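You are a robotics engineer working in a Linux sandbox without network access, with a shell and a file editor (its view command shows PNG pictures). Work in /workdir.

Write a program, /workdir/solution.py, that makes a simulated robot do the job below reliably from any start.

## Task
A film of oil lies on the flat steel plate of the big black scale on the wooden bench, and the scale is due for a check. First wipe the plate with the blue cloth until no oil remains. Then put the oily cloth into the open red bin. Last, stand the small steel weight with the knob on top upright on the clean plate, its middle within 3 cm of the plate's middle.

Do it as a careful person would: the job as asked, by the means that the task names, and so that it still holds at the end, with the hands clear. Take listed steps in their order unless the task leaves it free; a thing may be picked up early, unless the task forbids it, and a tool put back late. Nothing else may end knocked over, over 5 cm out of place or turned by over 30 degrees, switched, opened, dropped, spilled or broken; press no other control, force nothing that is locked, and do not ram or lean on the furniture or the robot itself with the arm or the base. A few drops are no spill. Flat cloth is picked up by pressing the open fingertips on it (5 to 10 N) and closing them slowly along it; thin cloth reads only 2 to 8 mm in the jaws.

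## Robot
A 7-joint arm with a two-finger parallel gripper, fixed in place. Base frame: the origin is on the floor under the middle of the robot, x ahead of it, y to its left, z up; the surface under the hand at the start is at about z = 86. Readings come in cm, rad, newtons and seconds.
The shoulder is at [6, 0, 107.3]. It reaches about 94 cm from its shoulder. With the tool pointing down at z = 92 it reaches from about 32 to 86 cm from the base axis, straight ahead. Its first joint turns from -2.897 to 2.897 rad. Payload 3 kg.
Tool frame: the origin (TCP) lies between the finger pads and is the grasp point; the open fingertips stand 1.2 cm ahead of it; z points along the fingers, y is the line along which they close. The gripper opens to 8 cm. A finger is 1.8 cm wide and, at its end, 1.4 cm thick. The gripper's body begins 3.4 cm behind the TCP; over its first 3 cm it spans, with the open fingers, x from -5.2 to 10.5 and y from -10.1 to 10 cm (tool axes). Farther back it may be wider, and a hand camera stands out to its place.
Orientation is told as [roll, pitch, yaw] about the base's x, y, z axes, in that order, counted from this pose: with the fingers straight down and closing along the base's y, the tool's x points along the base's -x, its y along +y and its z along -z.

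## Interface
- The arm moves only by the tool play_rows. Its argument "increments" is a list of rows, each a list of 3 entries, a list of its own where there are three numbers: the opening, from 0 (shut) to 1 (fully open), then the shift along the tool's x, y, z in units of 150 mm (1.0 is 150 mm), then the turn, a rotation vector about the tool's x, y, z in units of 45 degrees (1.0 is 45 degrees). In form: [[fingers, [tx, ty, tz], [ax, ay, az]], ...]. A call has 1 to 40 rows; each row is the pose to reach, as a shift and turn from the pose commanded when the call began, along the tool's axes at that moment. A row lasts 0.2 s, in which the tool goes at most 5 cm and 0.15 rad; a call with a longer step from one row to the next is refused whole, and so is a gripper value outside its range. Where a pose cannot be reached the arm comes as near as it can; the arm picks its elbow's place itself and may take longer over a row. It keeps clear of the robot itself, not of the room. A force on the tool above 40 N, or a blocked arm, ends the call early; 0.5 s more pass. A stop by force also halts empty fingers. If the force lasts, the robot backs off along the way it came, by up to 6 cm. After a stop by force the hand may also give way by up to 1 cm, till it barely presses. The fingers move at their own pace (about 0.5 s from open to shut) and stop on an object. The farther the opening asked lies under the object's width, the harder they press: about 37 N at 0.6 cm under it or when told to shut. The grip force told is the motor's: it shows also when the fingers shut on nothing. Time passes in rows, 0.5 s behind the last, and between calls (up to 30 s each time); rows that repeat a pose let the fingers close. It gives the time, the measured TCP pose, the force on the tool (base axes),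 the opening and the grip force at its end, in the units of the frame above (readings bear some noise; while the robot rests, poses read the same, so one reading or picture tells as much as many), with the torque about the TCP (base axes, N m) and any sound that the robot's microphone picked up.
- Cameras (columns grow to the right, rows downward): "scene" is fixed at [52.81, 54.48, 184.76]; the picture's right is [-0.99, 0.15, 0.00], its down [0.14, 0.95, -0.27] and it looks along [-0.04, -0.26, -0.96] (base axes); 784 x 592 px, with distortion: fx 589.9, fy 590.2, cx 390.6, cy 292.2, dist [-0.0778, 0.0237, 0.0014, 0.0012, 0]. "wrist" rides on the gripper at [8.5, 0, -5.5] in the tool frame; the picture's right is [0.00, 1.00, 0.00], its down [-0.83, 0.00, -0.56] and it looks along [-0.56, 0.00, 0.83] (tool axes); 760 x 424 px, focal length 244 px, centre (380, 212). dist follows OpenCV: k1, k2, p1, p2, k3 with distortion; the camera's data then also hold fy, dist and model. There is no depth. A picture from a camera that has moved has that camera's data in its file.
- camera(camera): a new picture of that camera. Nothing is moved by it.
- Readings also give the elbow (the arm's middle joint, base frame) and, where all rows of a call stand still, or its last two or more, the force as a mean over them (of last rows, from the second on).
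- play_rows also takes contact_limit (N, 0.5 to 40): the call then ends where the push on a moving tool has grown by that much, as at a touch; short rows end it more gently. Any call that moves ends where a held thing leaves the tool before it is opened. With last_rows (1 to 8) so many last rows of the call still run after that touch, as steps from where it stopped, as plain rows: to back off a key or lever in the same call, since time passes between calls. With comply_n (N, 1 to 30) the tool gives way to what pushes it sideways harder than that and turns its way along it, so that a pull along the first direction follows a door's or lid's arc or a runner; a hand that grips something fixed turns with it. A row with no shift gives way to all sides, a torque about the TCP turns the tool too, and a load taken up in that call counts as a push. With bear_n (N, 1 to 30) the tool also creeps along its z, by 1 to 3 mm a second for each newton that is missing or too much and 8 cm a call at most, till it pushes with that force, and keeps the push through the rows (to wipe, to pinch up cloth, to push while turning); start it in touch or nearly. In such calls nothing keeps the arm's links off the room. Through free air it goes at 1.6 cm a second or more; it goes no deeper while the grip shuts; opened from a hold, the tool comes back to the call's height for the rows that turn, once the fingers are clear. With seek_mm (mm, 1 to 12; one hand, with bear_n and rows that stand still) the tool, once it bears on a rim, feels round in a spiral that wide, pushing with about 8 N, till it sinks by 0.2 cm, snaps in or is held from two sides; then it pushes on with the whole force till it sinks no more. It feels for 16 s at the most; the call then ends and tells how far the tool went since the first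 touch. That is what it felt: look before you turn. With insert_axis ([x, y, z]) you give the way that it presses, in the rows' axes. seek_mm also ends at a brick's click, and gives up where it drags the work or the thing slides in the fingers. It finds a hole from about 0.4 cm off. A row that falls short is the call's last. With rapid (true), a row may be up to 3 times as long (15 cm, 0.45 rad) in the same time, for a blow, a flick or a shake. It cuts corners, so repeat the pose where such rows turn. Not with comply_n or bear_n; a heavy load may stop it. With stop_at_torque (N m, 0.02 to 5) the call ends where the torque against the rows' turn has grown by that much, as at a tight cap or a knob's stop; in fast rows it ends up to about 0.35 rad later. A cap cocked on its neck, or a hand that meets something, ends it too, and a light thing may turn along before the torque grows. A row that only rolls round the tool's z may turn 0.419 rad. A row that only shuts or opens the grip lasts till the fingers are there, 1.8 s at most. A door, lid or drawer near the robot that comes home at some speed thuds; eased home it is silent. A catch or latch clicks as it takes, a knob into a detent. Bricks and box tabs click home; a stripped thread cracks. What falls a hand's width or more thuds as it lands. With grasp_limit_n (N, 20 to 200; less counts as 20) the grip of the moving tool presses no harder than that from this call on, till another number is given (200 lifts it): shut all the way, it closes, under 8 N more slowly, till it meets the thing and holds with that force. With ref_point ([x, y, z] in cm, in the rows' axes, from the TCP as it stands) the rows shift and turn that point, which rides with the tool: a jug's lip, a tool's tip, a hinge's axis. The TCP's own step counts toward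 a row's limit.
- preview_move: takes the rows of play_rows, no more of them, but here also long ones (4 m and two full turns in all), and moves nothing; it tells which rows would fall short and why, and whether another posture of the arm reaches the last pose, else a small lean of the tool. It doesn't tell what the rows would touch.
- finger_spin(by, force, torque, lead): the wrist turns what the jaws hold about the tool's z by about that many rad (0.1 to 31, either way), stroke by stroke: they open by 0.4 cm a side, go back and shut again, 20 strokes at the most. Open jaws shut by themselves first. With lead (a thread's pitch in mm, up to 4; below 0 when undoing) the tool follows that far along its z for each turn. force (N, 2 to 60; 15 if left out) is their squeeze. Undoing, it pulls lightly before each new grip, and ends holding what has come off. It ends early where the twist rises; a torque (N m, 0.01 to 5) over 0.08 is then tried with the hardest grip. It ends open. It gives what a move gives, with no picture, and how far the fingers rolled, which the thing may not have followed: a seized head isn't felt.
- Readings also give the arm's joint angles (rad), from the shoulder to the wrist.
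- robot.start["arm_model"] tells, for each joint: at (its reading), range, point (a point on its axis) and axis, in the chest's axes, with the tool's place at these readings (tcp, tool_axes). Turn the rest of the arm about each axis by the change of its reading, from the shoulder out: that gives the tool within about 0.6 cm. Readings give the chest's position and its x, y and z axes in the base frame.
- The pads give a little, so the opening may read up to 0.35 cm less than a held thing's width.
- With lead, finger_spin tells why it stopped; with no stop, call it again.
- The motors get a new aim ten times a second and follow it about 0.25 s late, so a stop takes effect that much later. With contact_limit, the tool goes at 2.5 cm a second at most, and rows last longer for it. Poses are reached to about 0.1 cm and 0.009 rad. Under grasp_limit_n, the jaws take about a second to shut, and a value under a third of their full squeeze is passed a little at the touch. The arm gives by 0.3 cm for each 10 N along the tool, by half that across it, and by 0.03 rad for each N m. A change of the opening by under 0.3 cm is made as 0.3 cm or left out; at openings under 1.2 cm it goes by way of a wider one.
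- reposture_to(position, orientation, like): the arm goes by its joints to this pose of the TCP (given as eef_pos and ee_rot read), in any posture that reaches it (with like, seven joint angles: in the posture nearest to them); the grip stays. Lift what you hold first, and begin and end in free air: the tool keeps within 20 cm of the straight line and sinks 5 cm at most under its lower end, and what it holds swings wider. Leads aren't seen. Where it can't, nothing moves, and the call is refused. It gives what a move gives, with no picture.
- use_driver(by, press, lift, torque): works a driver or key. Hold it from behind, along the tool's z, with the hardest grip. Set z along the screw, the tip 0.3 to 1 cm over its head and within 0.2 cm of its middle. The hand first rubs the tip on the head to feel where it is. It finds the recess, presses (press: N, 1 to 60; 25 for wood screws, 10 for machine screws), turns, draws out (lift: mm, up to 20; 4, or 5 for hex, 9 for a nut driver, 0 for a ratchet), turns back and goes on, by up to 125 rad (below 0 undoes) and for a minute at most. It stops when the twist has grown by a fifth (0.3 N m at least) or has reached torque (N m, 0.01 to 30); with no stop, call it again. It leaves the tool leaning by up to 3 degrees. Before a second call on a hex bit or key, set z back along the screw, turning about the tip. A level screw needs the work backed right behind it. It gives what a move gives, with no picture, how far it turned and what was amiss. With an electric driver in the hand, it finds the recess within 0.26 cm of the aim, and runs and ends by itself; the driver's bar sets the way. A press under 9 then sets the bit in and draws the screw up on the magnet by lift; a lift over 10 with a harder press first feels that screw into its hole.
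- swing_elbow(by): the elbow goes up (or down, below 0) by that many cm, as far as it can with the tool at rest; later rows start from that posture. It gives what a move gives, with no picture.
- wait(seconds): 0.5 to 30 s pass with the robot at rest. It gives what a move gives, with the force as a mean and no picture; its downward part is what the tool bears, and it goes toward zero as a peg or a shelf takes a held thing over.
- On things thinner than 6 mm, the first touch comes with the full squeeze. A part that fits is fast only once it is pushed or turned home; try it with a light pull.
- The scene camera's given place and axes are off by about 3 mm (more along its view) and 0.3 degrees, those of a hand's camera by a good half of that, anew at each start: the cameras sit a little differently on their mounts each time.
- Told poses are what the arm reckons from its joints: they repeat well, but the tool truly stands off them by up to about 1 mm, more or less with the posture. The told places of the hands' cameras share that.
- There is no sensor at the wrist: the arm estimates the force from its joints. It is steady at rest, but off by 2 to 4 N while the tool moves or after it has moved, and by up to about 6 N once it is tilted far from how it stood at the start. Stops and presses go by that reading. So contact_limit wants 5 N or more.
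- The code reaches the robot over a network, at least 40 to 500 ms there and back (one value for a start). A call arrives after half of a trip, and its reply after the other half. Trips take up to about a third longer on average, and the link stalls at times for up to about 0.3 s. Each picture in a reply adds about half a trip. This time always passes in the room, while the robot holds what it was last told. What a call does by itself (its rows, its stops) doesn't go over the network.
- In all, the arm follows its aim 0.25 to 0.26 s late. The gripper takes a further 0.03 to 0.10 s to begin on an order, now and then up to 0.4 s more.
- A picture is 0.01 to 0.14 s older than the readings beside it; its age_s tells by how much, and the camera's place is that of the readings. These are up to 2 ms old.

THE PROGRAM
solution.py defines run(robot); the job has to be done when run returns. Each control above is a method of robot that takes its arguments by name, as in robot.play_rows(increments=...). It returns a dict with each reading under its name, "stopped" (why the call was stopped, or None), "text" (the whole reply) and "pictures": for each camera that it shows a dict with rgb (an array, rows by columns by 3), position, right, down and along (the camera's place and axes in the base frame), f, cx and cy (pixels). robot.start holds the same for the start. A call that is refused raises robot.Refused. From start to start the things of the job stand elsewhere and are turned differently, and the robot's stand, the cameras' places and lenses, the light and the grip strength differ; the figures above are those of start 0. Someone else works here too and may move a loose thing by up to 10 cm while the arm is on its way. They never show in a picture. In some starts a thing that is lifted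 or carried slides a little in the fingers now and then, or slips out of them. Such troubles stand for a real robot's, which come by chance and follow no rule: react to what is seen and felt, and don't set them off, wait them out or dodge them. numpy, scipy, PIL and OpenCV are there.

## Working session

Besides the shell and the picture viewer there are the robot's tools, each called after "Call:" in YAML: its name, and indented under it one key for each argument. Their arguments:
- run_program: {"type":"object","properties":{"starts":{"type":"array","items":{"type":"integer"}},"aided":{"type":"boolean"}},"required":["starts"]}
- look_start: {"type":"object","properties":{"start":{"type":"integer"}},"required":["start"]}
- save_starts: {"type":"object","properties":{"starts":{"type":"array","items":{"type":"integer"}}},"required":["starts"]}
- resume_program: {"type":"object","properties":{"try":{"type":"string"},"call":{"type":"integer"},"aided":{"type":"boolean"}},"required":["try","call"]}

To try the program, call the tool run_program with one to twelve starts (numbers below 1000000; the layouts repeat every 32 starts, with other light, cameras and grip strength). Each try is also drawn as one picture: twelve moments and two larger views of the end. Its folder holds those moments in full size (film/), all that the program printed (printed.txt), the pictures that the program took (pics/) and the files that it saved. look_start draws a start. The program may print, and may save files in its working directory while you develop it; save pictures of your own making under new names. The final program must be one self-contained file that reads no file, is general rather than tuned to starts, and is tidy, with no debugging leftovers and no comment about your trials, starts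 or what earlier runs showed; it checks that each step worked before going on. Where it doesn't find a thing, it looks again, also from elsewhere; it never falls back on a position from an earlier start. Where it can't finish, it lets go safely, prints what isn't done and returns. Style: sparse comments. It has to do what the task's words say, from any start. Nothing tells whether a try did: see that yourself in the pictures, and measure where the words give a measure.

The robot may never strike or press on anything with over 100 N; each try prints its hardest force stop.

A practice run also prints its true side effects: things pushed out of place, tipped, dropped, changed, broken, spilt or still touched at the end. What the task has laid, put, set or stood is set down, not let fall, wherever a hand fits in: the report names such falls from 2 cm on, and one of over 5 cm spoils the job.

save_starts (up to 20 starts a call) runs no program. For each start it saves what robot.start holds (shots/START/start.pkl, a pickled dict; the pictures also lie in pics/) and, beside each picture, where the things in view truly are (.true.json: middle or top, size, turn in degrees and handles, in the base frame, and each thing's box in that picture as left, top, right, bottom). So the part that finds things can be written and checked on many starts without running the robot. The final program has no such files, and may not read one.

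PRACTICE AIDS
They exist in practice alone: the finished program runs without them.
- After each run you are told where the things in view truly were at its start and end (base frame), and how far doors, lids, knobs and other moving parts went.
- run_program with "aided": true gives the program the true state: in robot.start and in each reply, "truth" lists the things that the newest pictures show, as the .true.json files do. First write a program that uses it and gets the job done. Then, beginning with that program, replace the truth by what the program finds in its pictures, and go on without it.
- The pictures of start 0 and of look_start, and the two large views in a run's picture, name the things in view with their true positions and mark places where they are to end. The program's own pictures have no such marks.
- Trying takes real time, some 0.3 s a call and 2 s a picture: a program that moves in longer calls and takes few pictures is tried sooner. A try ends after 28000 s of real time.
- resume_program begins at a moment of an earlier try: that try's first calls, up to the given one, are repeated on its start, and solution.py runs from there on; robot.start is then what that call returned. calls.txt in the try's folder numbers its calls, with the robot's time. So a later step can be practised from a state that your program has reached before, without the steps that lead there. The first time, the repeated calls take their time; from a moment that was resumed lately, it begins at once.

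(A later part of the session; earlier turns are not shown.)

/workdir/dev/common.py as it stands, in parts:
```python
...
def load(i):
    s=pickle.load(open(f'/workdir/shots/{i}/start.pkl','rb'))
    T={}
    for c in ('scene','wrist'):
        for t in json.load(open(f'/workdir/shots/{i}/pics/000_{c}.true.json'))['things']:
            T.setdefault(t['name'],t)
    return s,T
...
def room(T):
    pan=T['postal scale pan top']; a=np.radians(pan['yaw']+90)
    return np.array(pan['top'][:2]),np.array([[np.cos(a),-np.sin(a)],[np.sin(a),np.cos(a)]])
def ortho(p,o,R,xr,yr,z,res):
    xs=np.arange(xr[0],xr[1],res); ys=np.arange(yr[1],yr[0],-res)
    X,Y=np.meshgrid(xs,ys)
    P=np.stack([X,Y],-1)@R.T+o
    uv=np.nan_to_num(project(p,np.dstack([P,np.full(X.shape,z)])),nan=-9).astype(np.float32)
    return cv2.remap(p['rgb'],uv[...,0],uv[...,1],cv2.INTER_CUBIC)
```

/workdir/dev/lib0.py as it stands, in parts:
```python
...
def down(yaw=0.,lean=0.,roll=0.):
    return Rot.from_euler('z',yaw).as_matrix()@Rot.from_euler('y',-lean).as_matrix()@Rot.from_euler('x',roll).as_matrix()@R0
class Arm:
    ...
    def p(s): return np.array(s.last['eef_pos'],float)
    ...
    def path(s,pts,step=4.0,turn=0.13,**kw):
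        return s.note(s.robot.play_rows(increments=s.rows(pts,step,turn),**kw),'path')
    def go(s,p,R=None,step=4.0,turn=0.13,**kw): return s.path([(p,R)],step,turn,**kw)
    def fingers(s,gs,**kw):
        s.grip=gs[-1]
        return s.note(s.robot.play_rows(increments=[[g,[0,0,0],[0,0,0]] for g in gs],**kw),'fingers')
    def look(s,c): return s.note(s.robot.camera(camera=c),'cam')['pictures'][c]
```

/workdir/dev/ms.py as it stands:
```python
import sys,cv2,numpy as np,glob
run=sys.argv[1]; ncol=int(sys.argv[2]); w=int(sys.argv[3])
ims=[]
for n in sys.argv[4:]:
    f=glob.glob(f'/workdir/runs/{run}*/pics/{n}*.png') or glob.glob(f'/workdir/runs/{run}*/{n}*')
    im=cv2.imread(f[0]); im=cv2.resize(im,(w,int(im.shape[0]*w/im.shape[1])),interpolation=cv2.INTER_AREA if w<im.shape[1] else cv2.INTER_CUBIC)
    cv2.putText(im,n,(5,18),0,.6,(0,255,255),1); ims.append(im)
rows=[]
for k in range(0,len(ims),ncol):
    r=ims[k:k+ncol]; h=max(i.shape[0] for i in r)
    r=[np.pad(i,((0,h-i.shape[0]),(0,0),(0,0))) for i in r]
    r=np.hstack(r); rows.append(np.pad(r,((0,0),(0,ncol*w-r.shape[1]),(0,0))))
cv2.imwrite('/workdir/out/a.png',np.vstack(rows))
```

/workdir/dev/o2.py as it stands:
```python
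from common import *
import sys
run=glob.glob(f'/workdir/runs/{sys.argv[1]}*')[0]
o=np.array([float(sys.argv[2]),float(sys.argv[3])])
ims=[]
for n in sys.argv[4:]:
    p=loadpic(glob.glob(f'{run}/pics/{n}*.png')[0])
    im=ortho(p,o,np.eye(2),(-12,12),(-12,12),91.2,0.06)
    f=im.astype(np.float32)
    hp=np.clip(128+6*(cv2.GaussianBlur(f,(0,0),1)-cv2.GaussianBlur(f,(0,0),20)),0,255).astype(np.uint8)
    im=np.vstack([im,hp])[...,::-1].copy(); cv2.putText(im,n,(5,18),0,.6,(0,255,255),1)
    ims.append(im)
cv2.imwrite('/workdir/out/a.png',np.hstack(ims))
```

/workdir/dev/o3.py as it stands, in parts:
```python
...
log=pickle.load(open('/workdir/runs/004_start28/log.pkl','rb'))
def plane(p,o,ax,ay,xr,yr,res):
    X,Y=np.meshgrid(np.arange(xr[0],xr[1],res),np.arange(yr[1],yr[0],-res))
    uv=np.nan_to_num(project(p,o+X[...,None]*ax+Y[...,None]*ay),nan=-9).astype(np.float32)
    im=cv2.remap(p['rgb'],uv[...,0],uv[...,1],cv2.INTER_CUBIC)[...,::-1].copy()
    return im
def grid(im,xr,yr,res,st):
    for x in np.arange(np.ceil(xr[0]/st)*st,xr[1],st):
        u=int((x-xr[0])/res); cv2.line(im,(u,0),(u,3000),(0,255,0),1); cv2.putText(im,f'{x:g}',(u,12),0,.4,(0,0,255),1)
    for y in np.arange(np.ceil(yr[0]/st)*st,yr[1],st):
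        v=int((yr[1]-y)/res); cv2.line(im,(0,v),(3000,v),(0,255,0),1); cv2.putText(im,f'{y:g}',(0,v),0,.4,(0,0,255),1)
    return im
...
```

View /workdir/out/a.png

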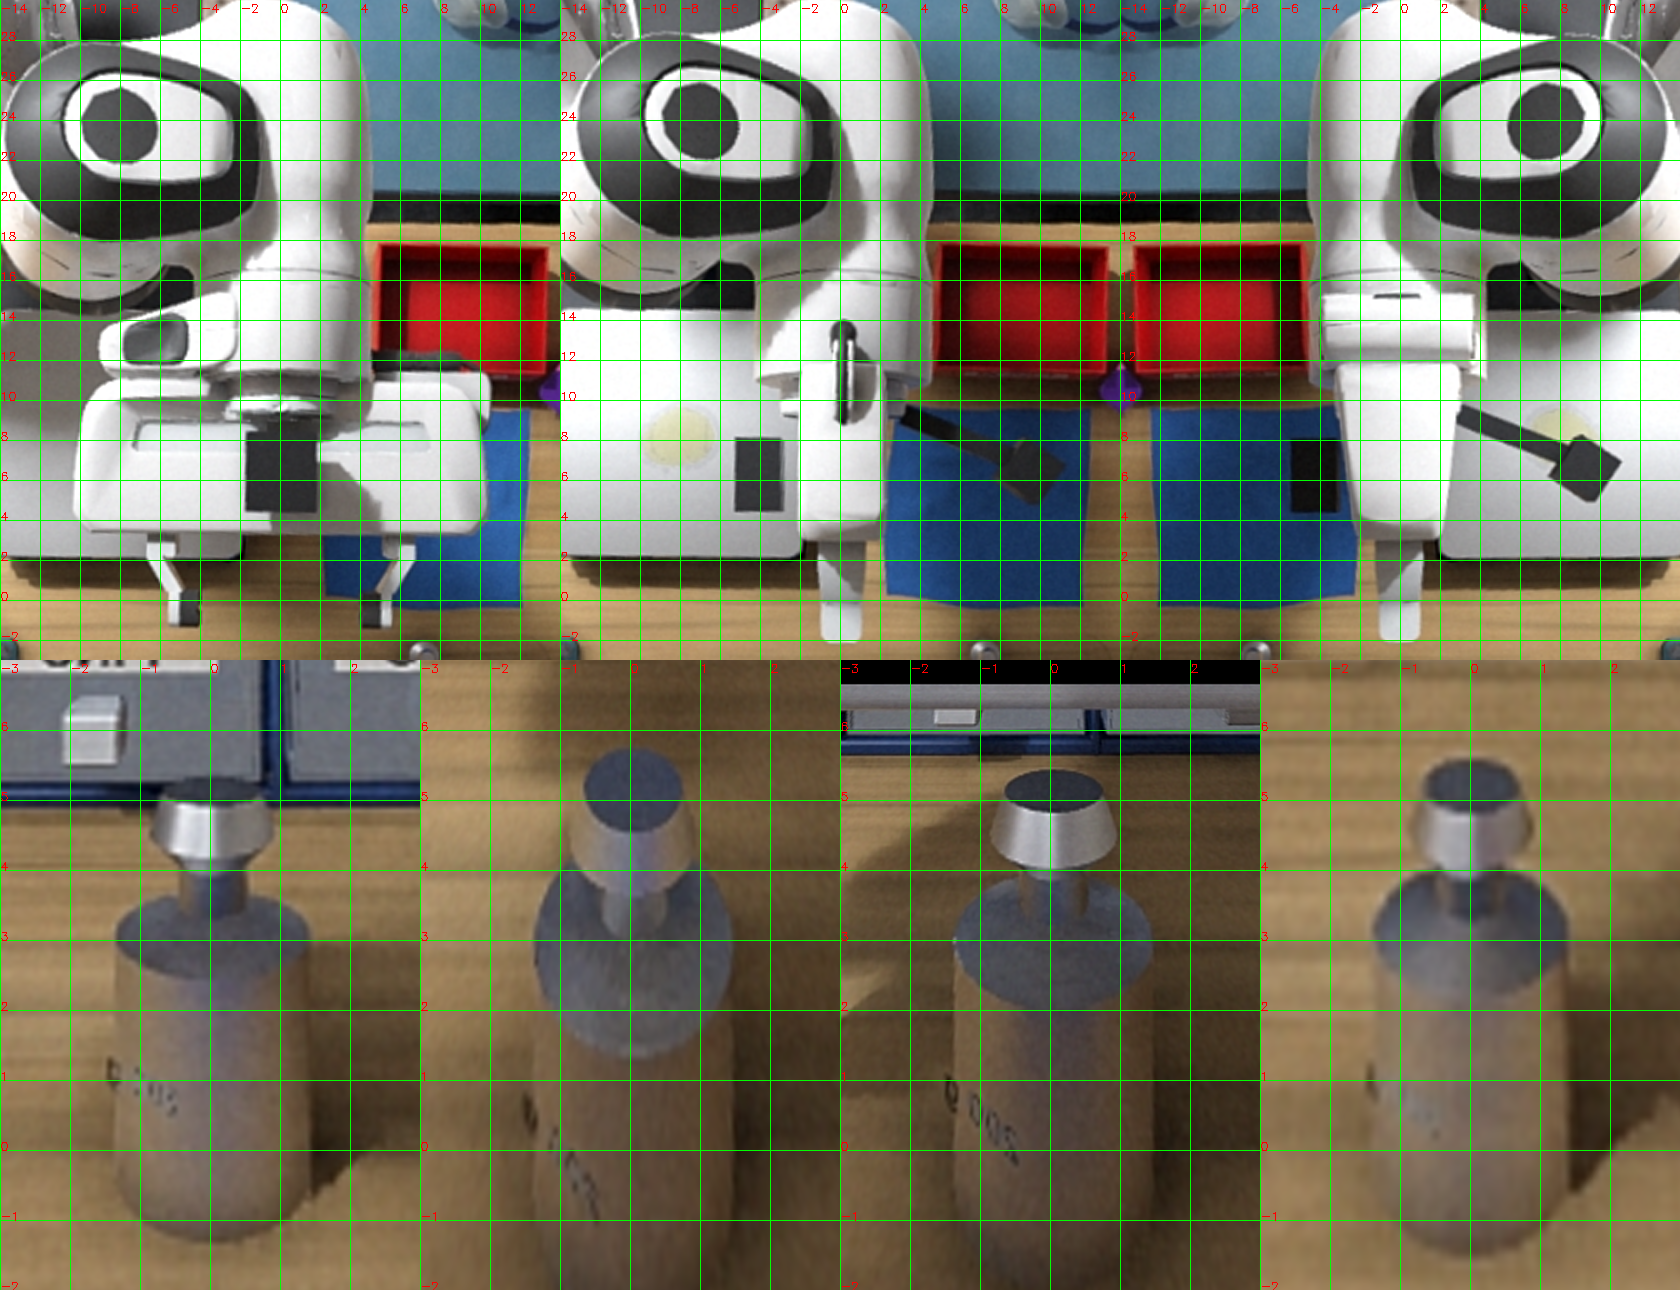

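```bash
cd /workdir; cat > dev/e3.py <<'E'
def run(robot):
    a=Arm(robot); a.grip=0.
    pan=np.array([51.6,26,91.2]); b=np.array([36.6,52.7])
    a.fingers([0.])
    def inspect():
        a.go([a.p[0],a.p[1],108],down(),step=3)
        a.go([pan[0]+2,pan[1]+21,108],down()); a.look('wrist')
        a.go([pan[0]+2,pan[1]-21,108],down()); a.look('wrist'); a.look('scene')
    def wipe(pts):
        a.go([pan[0]+pts[0][0],pan[1]+pts[0][1],108],down())
        a.go([pan[0]+pts[0][0],pan[1]+pts[0][1],94],down(),step=2.5)
        a.go([pan[0]+pts[0][0],pan[1]+pts[0][1],91.5],down(),step=.5,contact_limit=6)
        for k in range(1,len(pts),6):
            z=a.p[2]
            a.path([([pan[0]+x,pan[1]+y,z],down()) for x,y in pts[k:k+6]],step=1.8,bear_n=7)
    pts=[]
    for k,y in enumerate(np.linspace(-6.5,6.5,6)):
        pts+=[(-6.5,y),(6.5,y)][::1 if k%2==0 else -1]
    wipe(pts); inspect()
    wipe([(y,x) for x,y in pts]); inspect()
    R=down(np.radians(81))
    a.go([b[0],b[1],108],R); a.look('wrist'); a.look('scene')
    a.go([b[0],b[1],89.5],R,step=1.5)
    a.fingers([.35,.35])
    a.go([b[0],b[1],106],R,step=2); a.look('wrist')
    a.go([pan[0]+1,pan[1],106],down()); a.look('wrist'); a.look('scene')
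E
cat dev/lib0.py dev/e3.py > solution.py
```

```text
(no output)
```

Call:
resume_program:
  try: "003_start0"
  call: 15
  aided: true

```text
start 0: the program ran to its end; ended at 103 s after 33 calls; force stops 0; side effects: none; picture: runs/005_start0/film.png
truly, at the start (base frame, cm): microfiber cloth middle [58.2, 55.8, 86.1], its own corners [[48.4, 66.1, 86.2], [47.9, 46.6, 86.1], [67.1, 45.9, 86.1], [68.1, 65.5, 86.1]], 100% lying open; reject bin middle [36.6, 52.7, 88.7], turned 81.0 degrees; check weight middle [82.2, 40.1, 88.7], turned -180.0 degrees; postal scale pan top top [51.6, 26.0, 91.2], turned -90.0 degrees; postal scale pan middle [51.6, 26.0, 90.9], slid to 0.0 (shut -0.1, open 0.9); postal scale middle [48.1, 25.5, 87.7], turned -90.0 degrees; insert press ram middle [85.0, 7.0, 113.6], slid to -0.0 (shut -0.2, open 7.2); postal scale tare button middle [36.3, 16.8, 89.1], slid to -0.0 (shut 0.0, open 0.2); insert press lever middle [85.9, 1.2, 124.7], turned to -0.0 degrees (shut 0.0, open 75.0); postal scale power switch middle [36.1, 35.4, 89.2], turned to -9.0 degrees (shut -9.0, open 9.0); sensor housing middle [60.0, -5.0, 87.2], turned -107.0 degrees
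truly, at the end (base frame, cm): microfiber cloth middle [36.8, 53.2, 87.8], its own corners [[34.2, 47.5, 86.8], [42.0, 50.7, 87.9], [42.0, 58.2, 86.4], [34.2, 56.5, 86.4]], 28% lying open; reject bin middle [36.6, 52.7, 88.7], turned 81.0 degrees; check weight middle [82.2, 40.1, 88.7], turned -180.0 degrees; postal scale pan top top [51.6, 26.0, 91.2], turned -90.0 degrees; postal scale pan middle [51.6, 26.0, 90.9], slid to -0.0 (shut -0.1, open 0.9); postal scale middle [48.1, 25.6, 87.7], turned -90.0 degrees; postal scale power switch middle [36.1, 35.4, 89.2], turned to -9.0 degrees (shut -9.0, open 9.0); insert press power switch middle [85.6, 18.5, 90.8], turned to -9.0 degrees (shut -9.0, open 9.0); sensor housing middle [60.0, -5.0, 87.2], turned -107.0 degrees; insert press ram middle [85.0, 7.0, 113.6], slid to -0.0 (shut -0.2, open 7.2); insert press sliding jig middle [82.7, 7.0, 88.2], slid to 0.0 (shut 0.0, open 10.0); star knob middle [91.5, 41.5, 101.8], turned -6.0 degrees; hardware cabinet springs drawer middle [95.2, 31.0, 108.8], slid to 0.0 (shut 0.0, open 12.5); hardware cabinet clips drawer middle [95.2, 31.0, 102.0], slid to 0.0 (shut 0.0, open 12.5); sensor housing middle [60.0, -12.0, 87.2], turned -101.0 degrees; hardware cabinet washers drawer middle [95.2, 31.0, 95.2], slid to 0.0 (shut 0.0, open 12.5)
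truly, parts that move: postal scale pan slides from -1 (shut) to 9 (open) mm: 0 at the start, 0 to 0.5 on the way, -0 at the end; insert press ram slides from -2 (shut) to 72 (open) mm: -0 at the start, -0 to -0 on the way, -0 at the end; postal scale tare button slides from 0 (shut) to 2 (open) mm: -0 at the start, -0 to -0 on the way, -0 at the end; insert press lever turns from 0 (shut) to 75 (open) degrees: -0 at the start, -0 to -0 on the way, -0 at the end; postal scale power switch turns from -9 (shut) to 9 (open) degrees: -9 at the start, -9 to -9 on the way, -9 at the end; insert press power switch turns from -9 (shut) to 9 (open) degrees: -9 at the start, -9 to -9 on the way, -9 at the end; insert press sliding jig slides from 0 (shut) to 100 (open) mm: 0 at the start, 0 to 0 on the way, 0 at the end; hardware cabinet springs drawer slides from 0 (shut) to 125 (open) mm: 0 at the start, 0 to 0 on the way, 0 at the end
0 stop None []
path t 54.3 p [53.57, 47.04, 108.05] rot [-0.007, 0.0, -0.002] F [-0.4, 1.2, 0.2] gap 0.73 8.7 stop None []
cam t None p None rot None F None gap None None stop None ['wrist']
path t 57.9 p [53.73, 5.03, 107.61] rot [0.012, -0.003, 0.0] F [1.0, 1.8, 0.5] gap 0.73 8.3 stop None []
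cam t None p None rot None F None gap None None stop None ['wrist']
cam t None p None rot None F None gap None None stop None ['scene']
path t 61.0 p [45.05, 19.5, 107.94] rot [-0.005, -0.002, 0.005] F [3.2, 1.3, 1.7] gap 0.73 9.5 stop None []
path t 63.0 p [45.11, 19.53, 94.03] rot [-0.001, 0.007, 0.0] F [-0.2, 1.5, 2.0] gap 0.73 9.1 stop None []
path t 64.9 p [45.1, 19.52, 93.0] rot [0.003, 0.002, 0.0] F [-0.4, 1.1, 4.1] gap 0.73 8.9 stop stopped in row 5: the force on the tool changed by as much as was asked; the commanded pose now lies on the row's line, as far along as the tool got []
path t 71.8 p [52.85, 32.51, 92.82] rot [0.002, -0.002, -0.002] F [-1.0, 1.1, 7.3] gap 0.73 8.9 stop None []
path t 78.2 p [58.18, 19.53, 92.8] rot [0.0, -0.007, 0.002] F [1.8, 3.1, 8.4] gap 0.73 8.8 stop None []
path t 80.2 p [58.31, 19.43, 107.77] rot [0.0, 0.003, 0.0] F [1.1, 2.9, 0.5] gap 0.73 8.2 stop None []
path t 82.4 p [53.61, 47.06, 107.87] rot [-0.005, 0.003, 0.0] F [0.1, 0.9, 1.5] gap 0.73 9.2 stop None []
cam t None p None rot None F None gap None None stop None ['wrist']
path t 86.0 p [53.49, 4.95, 107.99] rot [0.004, 0.004, 0.002] F [0.9, 2.2, 1.2] gap 0.73 9.0 stop None []
cam t None p None rot None F None gap None None stop None ['wrist']
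cam t None p None rot None F None gap None None stop None ['scene']
path t 90.3 p [36.79, 52.87, 107.87] rot [-0.007, 0.003, 1.41] F [1.3, 0.9, 0.9] gap 0.31 37.1 stop None []
cam t None p None rot None F None gap None None stop None ['wrist']
cam t None p None rot None F None gap None None stop None ['scene']
path t 94.7 p [36.55, 52.7, 89.45] rot [0.002, 0.0, 1.414] F [1.0, 1.5, 2.7] gap 0.31 37.0 stop None []
fingers t 96.1 p [36.54, 52.69, 89.46] rot [0.002, 0.0, 1.414] F [1.2, 1.7, 2.7] gap 2.79 0.0 stop None []
path t 98.7 p [36.62, 52.61, 105.97] rot [0.004, 0.0, 1.414] F [0.2, 0.0, 1.4] gap 2.79 0.0 stop None []
cam t None p None rot None F None gap None None stop None ['wrist']
path t 102.2 p [52.62, 26.02, 106.06] rot [-0.002, -0.004, -0.005] F [1.0, 2.1, 1.2] gap 2.79 0.1 stop None []
cam t None p None rot None F None gap None None stop None ['wrist']
cam t None p None rot None F None gap None None stop None ['scene']
```

```bash
cd /workdir; ls runs/005*/pics/*.png; grep -v ^cam runs/005*/printed.txt | cut -c1-140
```

```text
runs/005_start0/pics/031_wrist.png
runs/005_start0/pics/034_wrist.png
runs/005_start0/pics/035_scene.png
runs/005_start0/pics/046_wrist.png
runs/005_start0/pics/049_wrist.png
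runs/005_start0/pics/050_scene.png
runs/005_start0/pics/052_wrist.png
runs/005_start0/pics/053_scene.png
runs/005_start0/pics/058_wrist.png
runs/005_start0/pics/061_wrist.png
runs/005_start0/pics/062_scene.png
start t 30.6 p [51.45, 26.05, 110.08] rot [-0.002, -0.001, -0.007] F [1.4, 2.3, 0.6] gap 0.73 9.3 stop None []
fingers t 31.7 p [51.45, 26.06, 110.08] rot [-0.004, 0.0, -0.007] F [1.2, 2.2, 0.5] gap 0.73 8.7 stop None []
path t 33.1 p [45.08, 19.48, 107.99] rot [0.005, 0.0, 0.002] F [0.7, 2.2, 0.6] gap 0.73 8.9 stop None []
path t 35.4 p [45.12, 19.47, 94.03] rot [-0.003, 0.004, 0.0] F [-0.1, 0.5, 1.7] gap 0.73 9.1 stop None []
path t 37.2 p [45.16, 19.48, 92.98] rot [-0.003, 0.0, -0.002] F [0.4, -0.1, 3.9] gap 0.73 8.5 stop stopped in row 5: the force on the tool c
path t 44.1 p [58.13, 27.28, 92.9] rot [0.002, -0.004, -0.002] F [0.7, -0.1, 6.2] gap 0.73 8.8 stop None []
path t 50.5 p [45.13, 32.58, 92.88] rot [0.002, -0.003, 0.004] F [1.2, 1.7, 5.8] gap 0.73 8.7 stop None []
path t 52.5 p [45.04, 32.48, 107.78] rot [-0.003, 0.007, -0.003] F [0.3, 0.7, 0.1] gap 0.73 9.0 stop None []
path t 54.3 p [53.57, 47.04, 108.05] rot [-0.007, 0.0, -0.002] F [-0.4, 1.2, 0.2] gap 0.73 8.7 stop None []
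path t 57.9 p [53.73, 5.03, 107.61] rot [0.012, -0.003, 0.0] F [1.0, 1.8, 0.5] gap 0.73 8.3 stop None []
path t 61.0 p [45.05, 19.5, 107.94] rot [-0.005, -0.002, 0.005] F [3.2, 1.3, 1.7] gap 0.73 9.5 stop None []
path t 63.0 p [45.11, 19.53, 94.03] rot [-0.001, 0.007, 0.0] F [-0.2, 1.5, 2.0] gap 0.73 9.1 stop None []
path t 64.9 p [45.1, 19.52, 93.0] rot [0.003, 0.002, 0.0] F [-0.4, 1.1, 4.1] gap 0.73 8.9 stop stopped in row 5: the force on the tool chang
path t 71.8 p [52.85, 32.51, 92.82] rot [0.002, -0.002, -0.002] F [-1.0, 1.1, 7.3] gap 0.73 8.9 stop None []
path t 78.2 p [58.18, 19.53, 92.8] rot [0.0, -0.007, 0.002] F [1.8, 3.1, 8.4] gap 0.73 8.8 stop None []
path t 80.2 p [58.31, 19.43, 107.77] rot [0.0, 0.003, 0.0] F [1.1, 2.9, 0.5] gap 0.73 8.2 stop None []
path t 82.4 p [53.61, 47.06, 107.87] rot [-0.005, 0.003, 0.0] F [0.1, 0.9, 1.5] gap 0.73 9.2 stop None []
path t 86.0 p [53.49, 4.95, 107.99] rot [0.004, 0.004, 0.002] F [0.9, 2.2, 1.2] gap 0.73 9.0 stop None []
path t 90.3 p [36.79, 52.87, 107.87] rot [-0.007, 0.003, 1.41] F [1.3, 0.9, 0.9] gap 0.31 37.1 stop None []
path t 94.7 p [36.55, 52.7, 89.45] rot [0.002, 0.0, 1.414] F [1.0, 1.5, 2.7] gap 0.31 37.0 stop None []
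fingers t 96.1 p [36.54, 52.69, 89.46] rot [0.002, 0.0, 1.414] F [1.2, 1.7, 2.7] gap 2.79 0.0 stop None []
path t 98.7 p [36.62, 52.61, 105.97] rot [0.004, 0.0, 1.414] F [0.2, 0.0, 1.4] gap 2.79 0.0 stop None []
path t 102.2 p [52.62, 26.02, 106.06] rot [-0.002, -0.004, -0.005] F [1.0, 2.1, 1.2] gap 2.79 0.1 stop None []
```

```bash
cd /workdir/dev; python3 o2.py 005 51.6 26 031 034 046 049 061; cp ../out/a.png ../out/b.png; python3 ms.py 005 3 650 031 034 049 052 058 061
```

```text
(no output)
```

View /workdir/out/a.png

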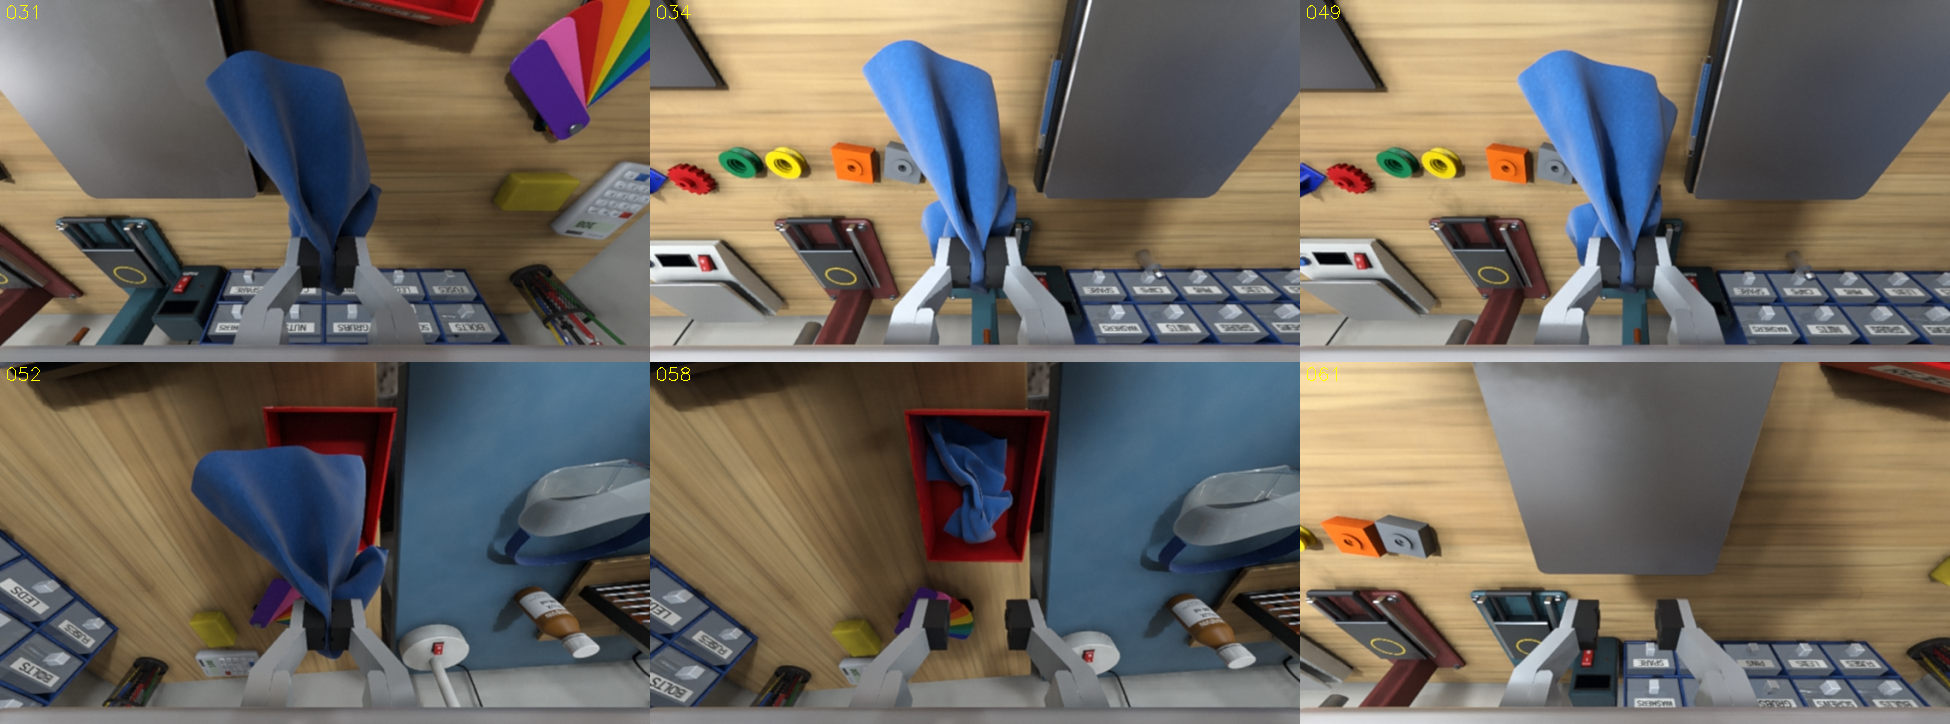

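View /workdir/out/b.png

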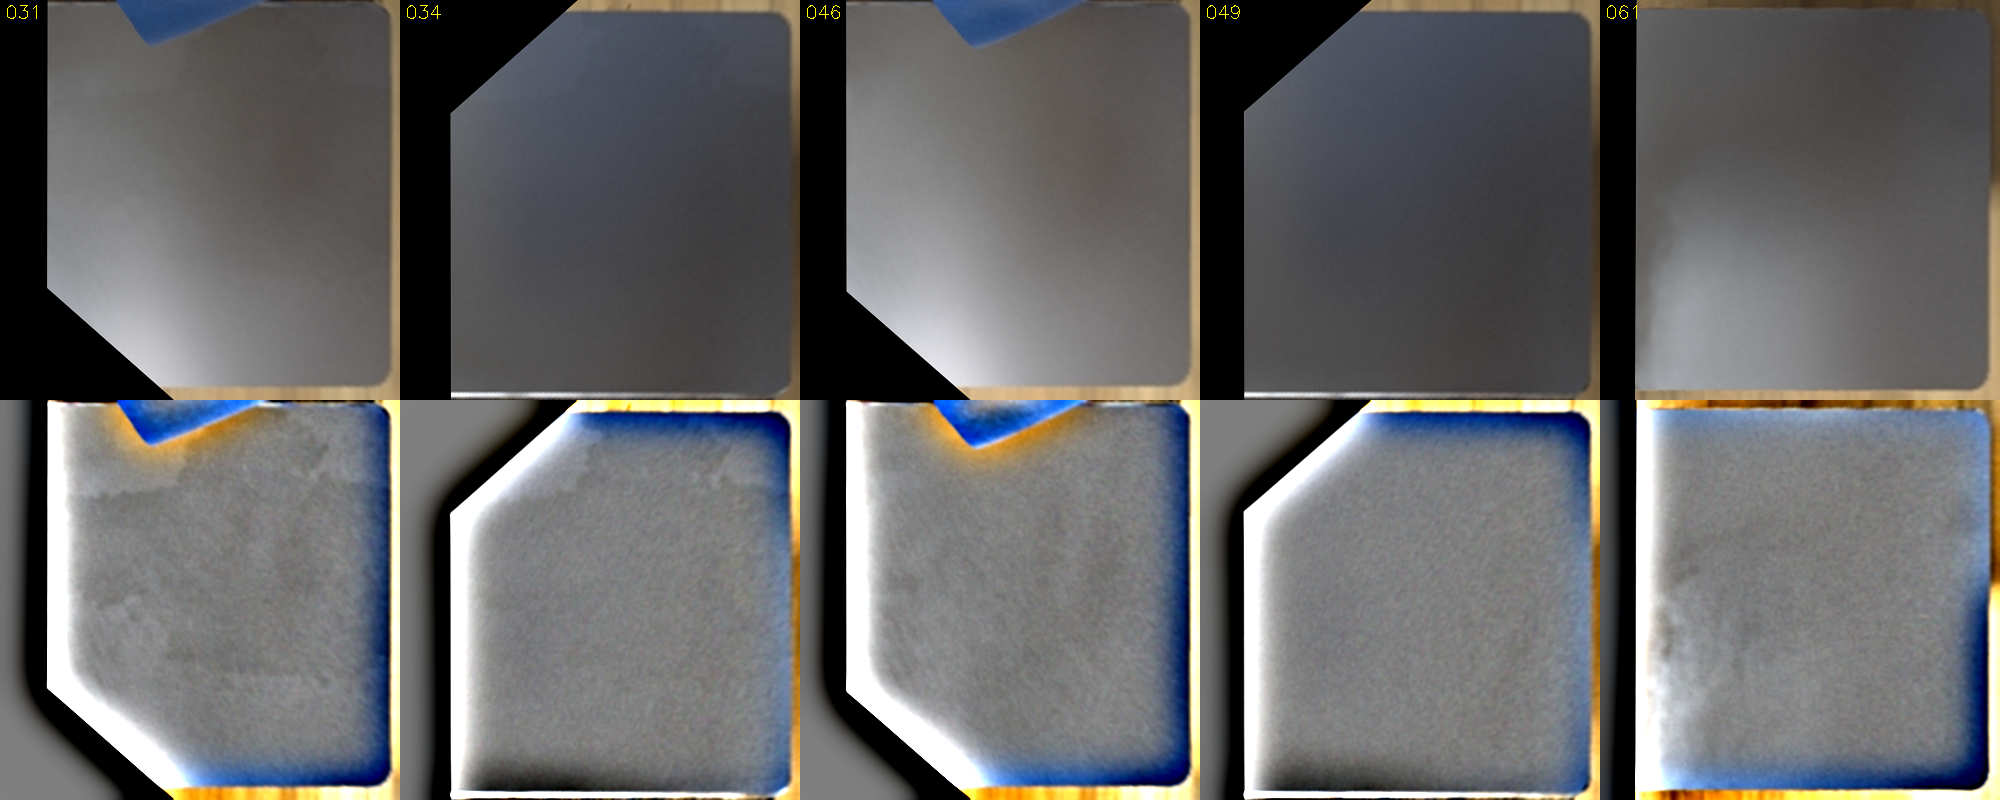

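```bash
cd /workdir/dev; cat > o4.py <<'E'
from common import *
exec(open('o3.py').read().split('ims=[]')[0])
o=np.array([46.6,16,0])
ims=[]
for x in (36.0,34.3):
  row=[]
  for k in (7,9):
    c,P,R,q,p=log[k]
    row.append(grid(plane(p,o+[x,0,0],np.array([0,1.,0]),np.array([0,0,1.]),(10,42),(84,98),1/28),(10,42),(84,98),1/28,2))
  ims.append(np.hstack(row))
row=[]
for k in (7,9):
    c,P,R,q,p=log[k]
    row.append(grid(plane(p,o+[0,0,86],np.array([0,1.,0]),np.array([1.,0,0]),(10,42),(30,40),1/28),(10,42),(30,40),1/28,2))
ims.append(np.hstack(row))
cv2.imwrite('/workdir/out/a.png',np.vstack(ims))
E
python3 o4.py
```

```text
(no output)
```

View /workdir/out/a.png

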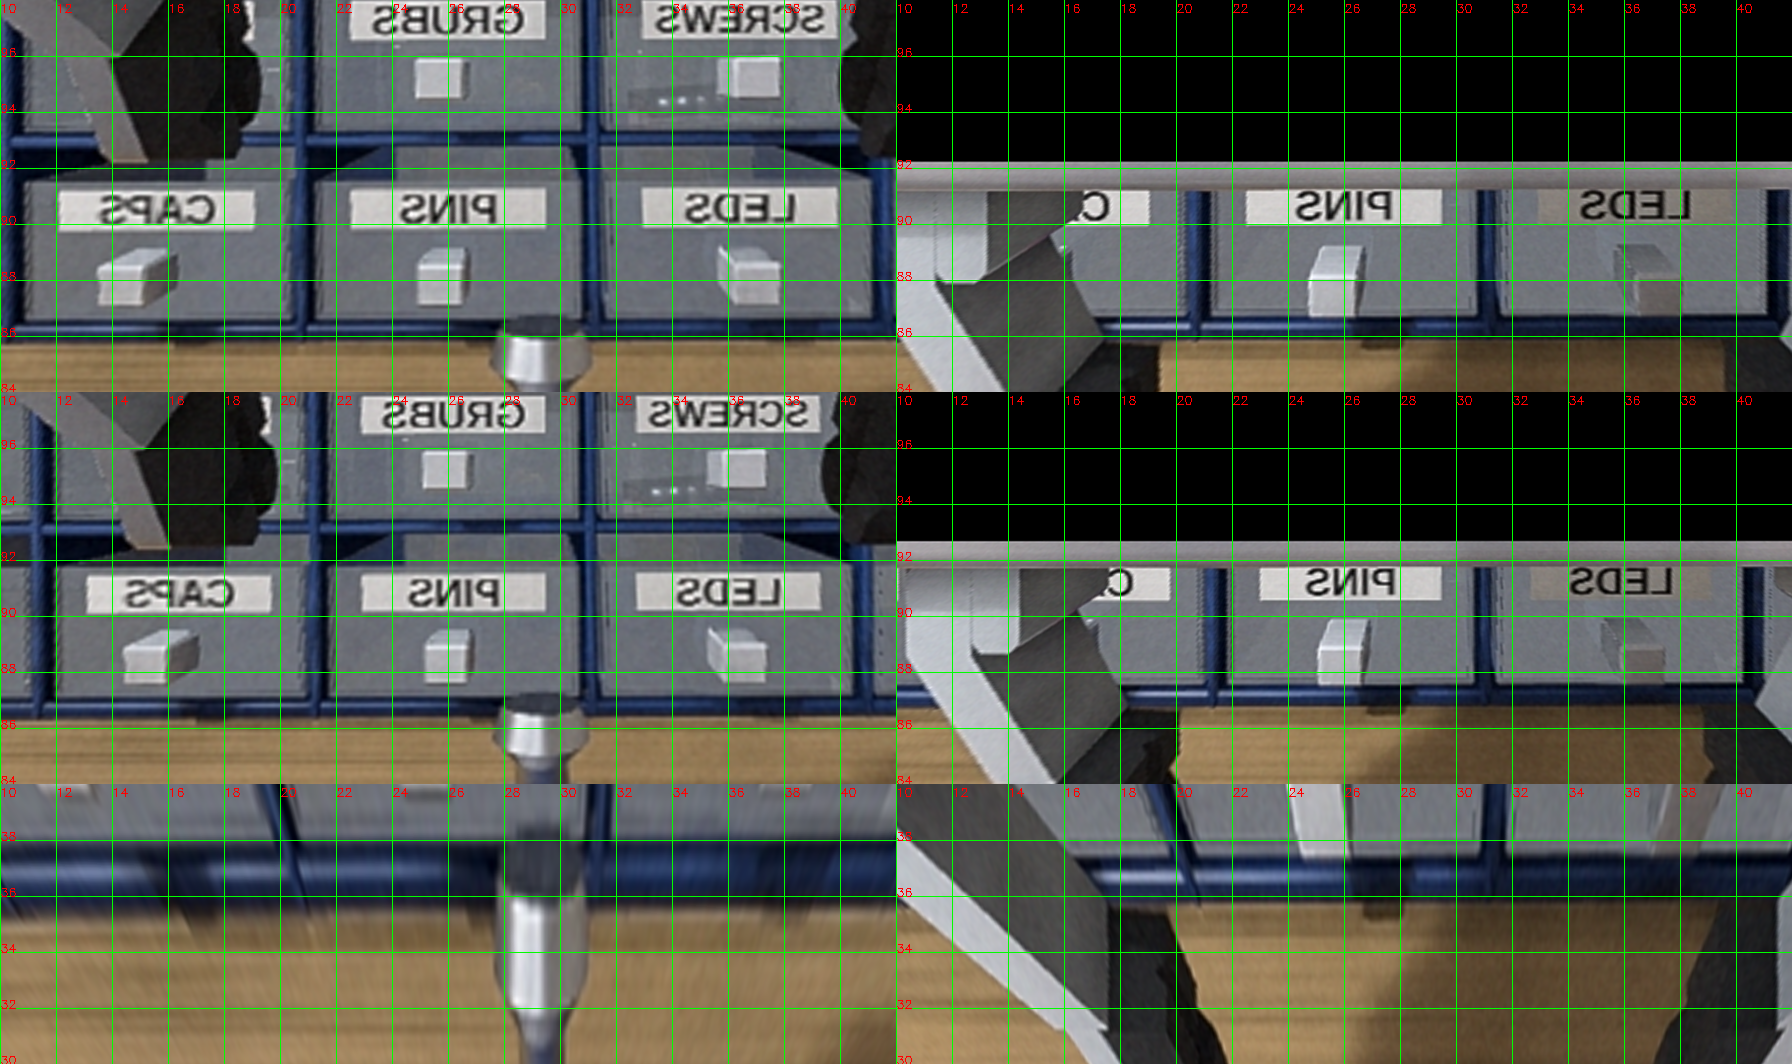

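Call:
save_starts:
  starts: [41,46,50,51,57,58,62,64,73,78,82,83,89,90,94,105,110,121,122,126]

```text
shots/41: start.pkl, pics/000_scene.true.json, pics/000_wrist.true.json
shots/46: start.pkl, pics/000_scene.true.json, pics/000_wrist.true.json
shots/50: start.pkl, pics/000_scene.true.json, pics/000_wrist.true.json
shots/51: start.pkl, pics/000_scene.true.json, pics/000_wrist.true.json
shots/57: start.pkl, pics/000_scene.true.json, pics/000_wrist.true.json
shots/58: start.pkl, pics/000_scene.true.json, pics/000_wrist.true.json
shots/62: start.pkl, pics/000_scene.true.json, pics/000_wrist.true.json
shots/64: start.pkl, pics/000_scene.true.json, pics/000_wrist.true.json
shots/73: start.pkl, pics/000_scene.true.json, pics/000_wrist.true.json
shots/78: start.pkl, pics/000_scene.true.json, pics/000_wrist.true.json
shots/82: start.pkl, pics/000_scene.true.json, pics/000_wrist.true.json
shots/83: start.pkl, pics/000_scene.true.json, pics/000_wrist.true.json
shots/89: start.pkl, pics/000_scene.true.json, pics/000_wrist.true.json
shots/90: start.pkl, pics/000_scene.true.json, pics/000_wrist.true.json
shots/94: start.pkl, pics/000_scene.true.json, pics/000_wrist.true.json
shots/105: start.pkl, pics/000_scene.true.json, pics/000_wrist.true.json
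shots/110: start.pkl, pics/000_scene.true.json, pics/000_wrist.true.json
shots/121: start.pkl, pics/000_scene.true.json, pics/000_wrist.true.json
shots/122: start.pkl, pics/000_scene.true.json, pics/000_wrist.true.json
shots/126: start.pkl, pics/000_scene.true.json, pics/000_wrist.true.json
```

Call:
save_starts:
  starts: [40,42,43,44,45,47,48,49,52,53,54,55,56,59,60,61,63,65,66,67]

```text
shots/40: start.pkl, pics/000_scene.true.json, pics/000_wrist.true.json
shots/42: start.pkl, pics/000_scene.true.json, pics/000_wrist.true.json
shots/43: start.pkl, pics/000_scene.true.json, pics/000_wrist.true.json
shots/44: start.pkl, pics/000_scene.true.json, pics/000_wrist.true.json
shots/45: start.pkl, pics/000_scene.true.json, pics/000_wrist.true.json
shots/47: start.pkl, pics/000_scene.true.json, pics/000_wrist.true.json
shots/48: start.pkl, pics/000_scene.true.json, pics/000_wrist.true.json
shots/49: start.pkl, pics/000_scene.true.json, pics/000_wrist.true.json
shots/52: start.pkl, pics/000_scene.true.json, pics/000_wrist.true.json
shots/53: start.pkl, pics/000_scene.true.json, pics/000_wrist.true.json
shots/54: start.pkl, pics/000_scene.true.json, pics/000_wrist.true.json
shots/55: start.pkl, pics/000_scene.true.json, pics/000_wrist.true.json
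shots/56: start.pkl, pics/000_scene.true.json, pics/000_wrist.true.json
shots/59: start.pkl, pics/000_scene.true.json, pics/000_wrist.true.json
shots/60: start.pkl, pics/000_scene.true.json, pics/000_wrist.true.json
shots/61: start.pkl, pics/000_scene.true.json, pics/000_wrist.true.json
shots/63: start.pkl, pics/000_scene.true.json, pics/000_wrist.true.json
shots/65: start.pkl, pics/000_scene.true.json, pics/000_wrist.true.json
shots/66: start.pkl, pics/000_scene.true.json, pics/000_wrist.true.json
shots/67: start.pkl, pics/000_scene.true.json, pics/000_wrist.true.json
```

```bash
cd /workdir/dev; cat > c1.py <<'E'
from common import *
ids=sorted(int(p.split('/')[-1]) for p in glob.glob('/workdir/shots/*'))
regs={'wood':((14,22),(-8,18),86),'wood2':((-18,-2),(-34,-18),86),'cloth':((0,13),(23,36),86),'plate':((-9,-4),(-9,9),91.2),'oil':((-1,1),(-1,1),91.2),'panel':((-17,-12),(-6,-4),89),'cabtop':((38,44),(5,45),113.5),'bluebench':((-34,-27),(20,30),86),'sponge':((12,16),(51,57),89)}
out={}
for i in ids:
    s,T=load(i); o,R=room(T)
    for c in ('scene','wrist'):
        p=s['pictures'][c]
        rr=dict(regs); b=(np.array(T['reject bin']['centre'][:2])-o)@R
        rr['bin']=((b[0]-3,b[0]+3),(b[1]-3,b[1]+3),90)
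        for n,(xr,yr,z) in rr.items():
            im=ortho(p,o,R,xr,yr,z,.25).reshape(-1,3)
            if (im.sum(1)==0).mean()>.1: continue
            m=np.median(im,0); L=np.log(m+4.)
            out.setdefault((n,c),[]).append([L[0]-L[2],L[1]-(L[0]+L[2])/2,m.max()])
for k,v in sorted(out.items()):
    v=np.array(v); print(k,len(v),*[np.percentile(v[:,j],[0,5,50,95,100]).round(2) for j in range(3)])
E
python3 c1.py
```

```text
('bin', 'scene') 80 [1.09 1.43 1.76 2.   2.06] [-1.07 -1.02 -0.87 -0.71 -0.63] [ 48.    58.85 139.75 192.   220.  ]
('bin', 'wrist') 57 [1.62 1.91 2.11 2.33 2.37] [-1.33 -1.24 -1.1  -0.92 -0.85] [ 52.   57.8 102.  165.6 177.5]
('bluebench', 'scene') 80 [-0.63 -0.57 -0.46 -0.29  0.1 ] [-0.02  0.05  0.08  0.1   0.15] [ 31.    56.9  114.   150.05 177.  ]
('bluebench', 'wrist') 34 [-0.65 -0.59 -0.48 -0.38  0.13] [-0.01  0.05  0.07  0.1   0.1 ] [ 44.    59.65 106.   135.75 153.  ]
('cabtop', 'scene') 29 [-1.12 -1.09 -0.97 -0.84 -0.82] [-0.1  -0.07 -0.05 -0.02 -0.01] [ 74.   82.6  96.  112.6 118. ]
('cabtop', 'wrist') 4 [-0.53 -0.46 -0.01  0.14  0.16] [-0.06 -0.05 -0.    0.    0.  ] [ 93.    96.82 135.25 152.   152.  ]
('cloth', 'scene') 80 [-1.39 -1.29 -1.16 -1.05 -1.02] [0.02 0.06 0.08 0.1  0.11] [ 59.    81.85 133.5  164.05 187.  ]
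('cloth', 'wrist') 76 [-1.31 -1.06 -0.87 -0.7  -0.15] [-0.04 -0.02  0.01  0.04  0.08] [ 68.  82. 130. 172. 183.]
('oil', 'scene') 80 [-0.04  0.05  0.25  0.43  0.53] [0.   0.06 0.11 0.13 0.14] [ 88.    97.95 152.   240.58 255.  ]
('oil', 'wrist') 79 [0.05 0.25 0.41 0.58 0.67] [0.03 0.1  0.13 0.15 0.16] [ 26.5  58.8  83.  120.1 146.5]
('panel', 'scene') 80 [-0.24 -0.18 -0.04  0.09  0.18] [-0.06 -0.03 -0.    0.02  0.03] [ 23.    27.9   77.5  144.25 216.  ]
('panel', 'wrist') 60 [-0.2  -0.19 -0.05  0.08  0.11] [-0.05 -0.03 -0.01  0.01  0.02] [23.   26.   48.   78.15 94.  ]
('plate', 'scene') 80 [-0.12 -0.09  0.01  0.2   0.22] [-0.04 -0.02  0.    0.02  0.04] [ 50.    93.9  158.   254.05 255.  ]
('plate', 'wrist') 73 [-0.11 -0.06  0.08  0.24  0.34] [-0.04 -0.02 -0.    0.02  0.03] [ 67.   73.   93.  140.2 168. ]
('sponge', 'scene') 59 [1.08 1.11 1.26 1.43 1.49] [0.47 0.48 0.51 0.54 0.55] [ 91.  101.8 148.  177.8 201. ]
('sponge', 'wrist') 66 [-0.11 -0.06  1.18  1.38  1.48] [-0.03 -0.01  0.49  0.54  0.56] [ 27.   36.5 134.5 165.  218. ]
('wood', 'scene') 80 [0.35 0.42 0.57 0.7  0.79] [0.05 0.06 0.09 0.11 0.13] [ 74.    89.65 154.   193.05 212.  ]
('wood', 'wrist') 78 [-0.09  0.02  0.52  0.71  0.83] [-0.04 -0.01  0.07  0.11  0.13] [ 62.    79.95 121.   175.15 183.  ]
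('wood2', 'scene') 72 [-0.07  0.    0.42  0.53  0.6 ] [-0.03  0.    0.07  0.1   0.11] [ 42.    97.85 211.   251.35 255.  ]
('wood2', 'wrist') 51 [0.33 0.38 0.48 0.58 0.6 ] [0.06 0.07 0.09 0.1  0.11] [150.5 174.  207.5 234.5 239. ]
```

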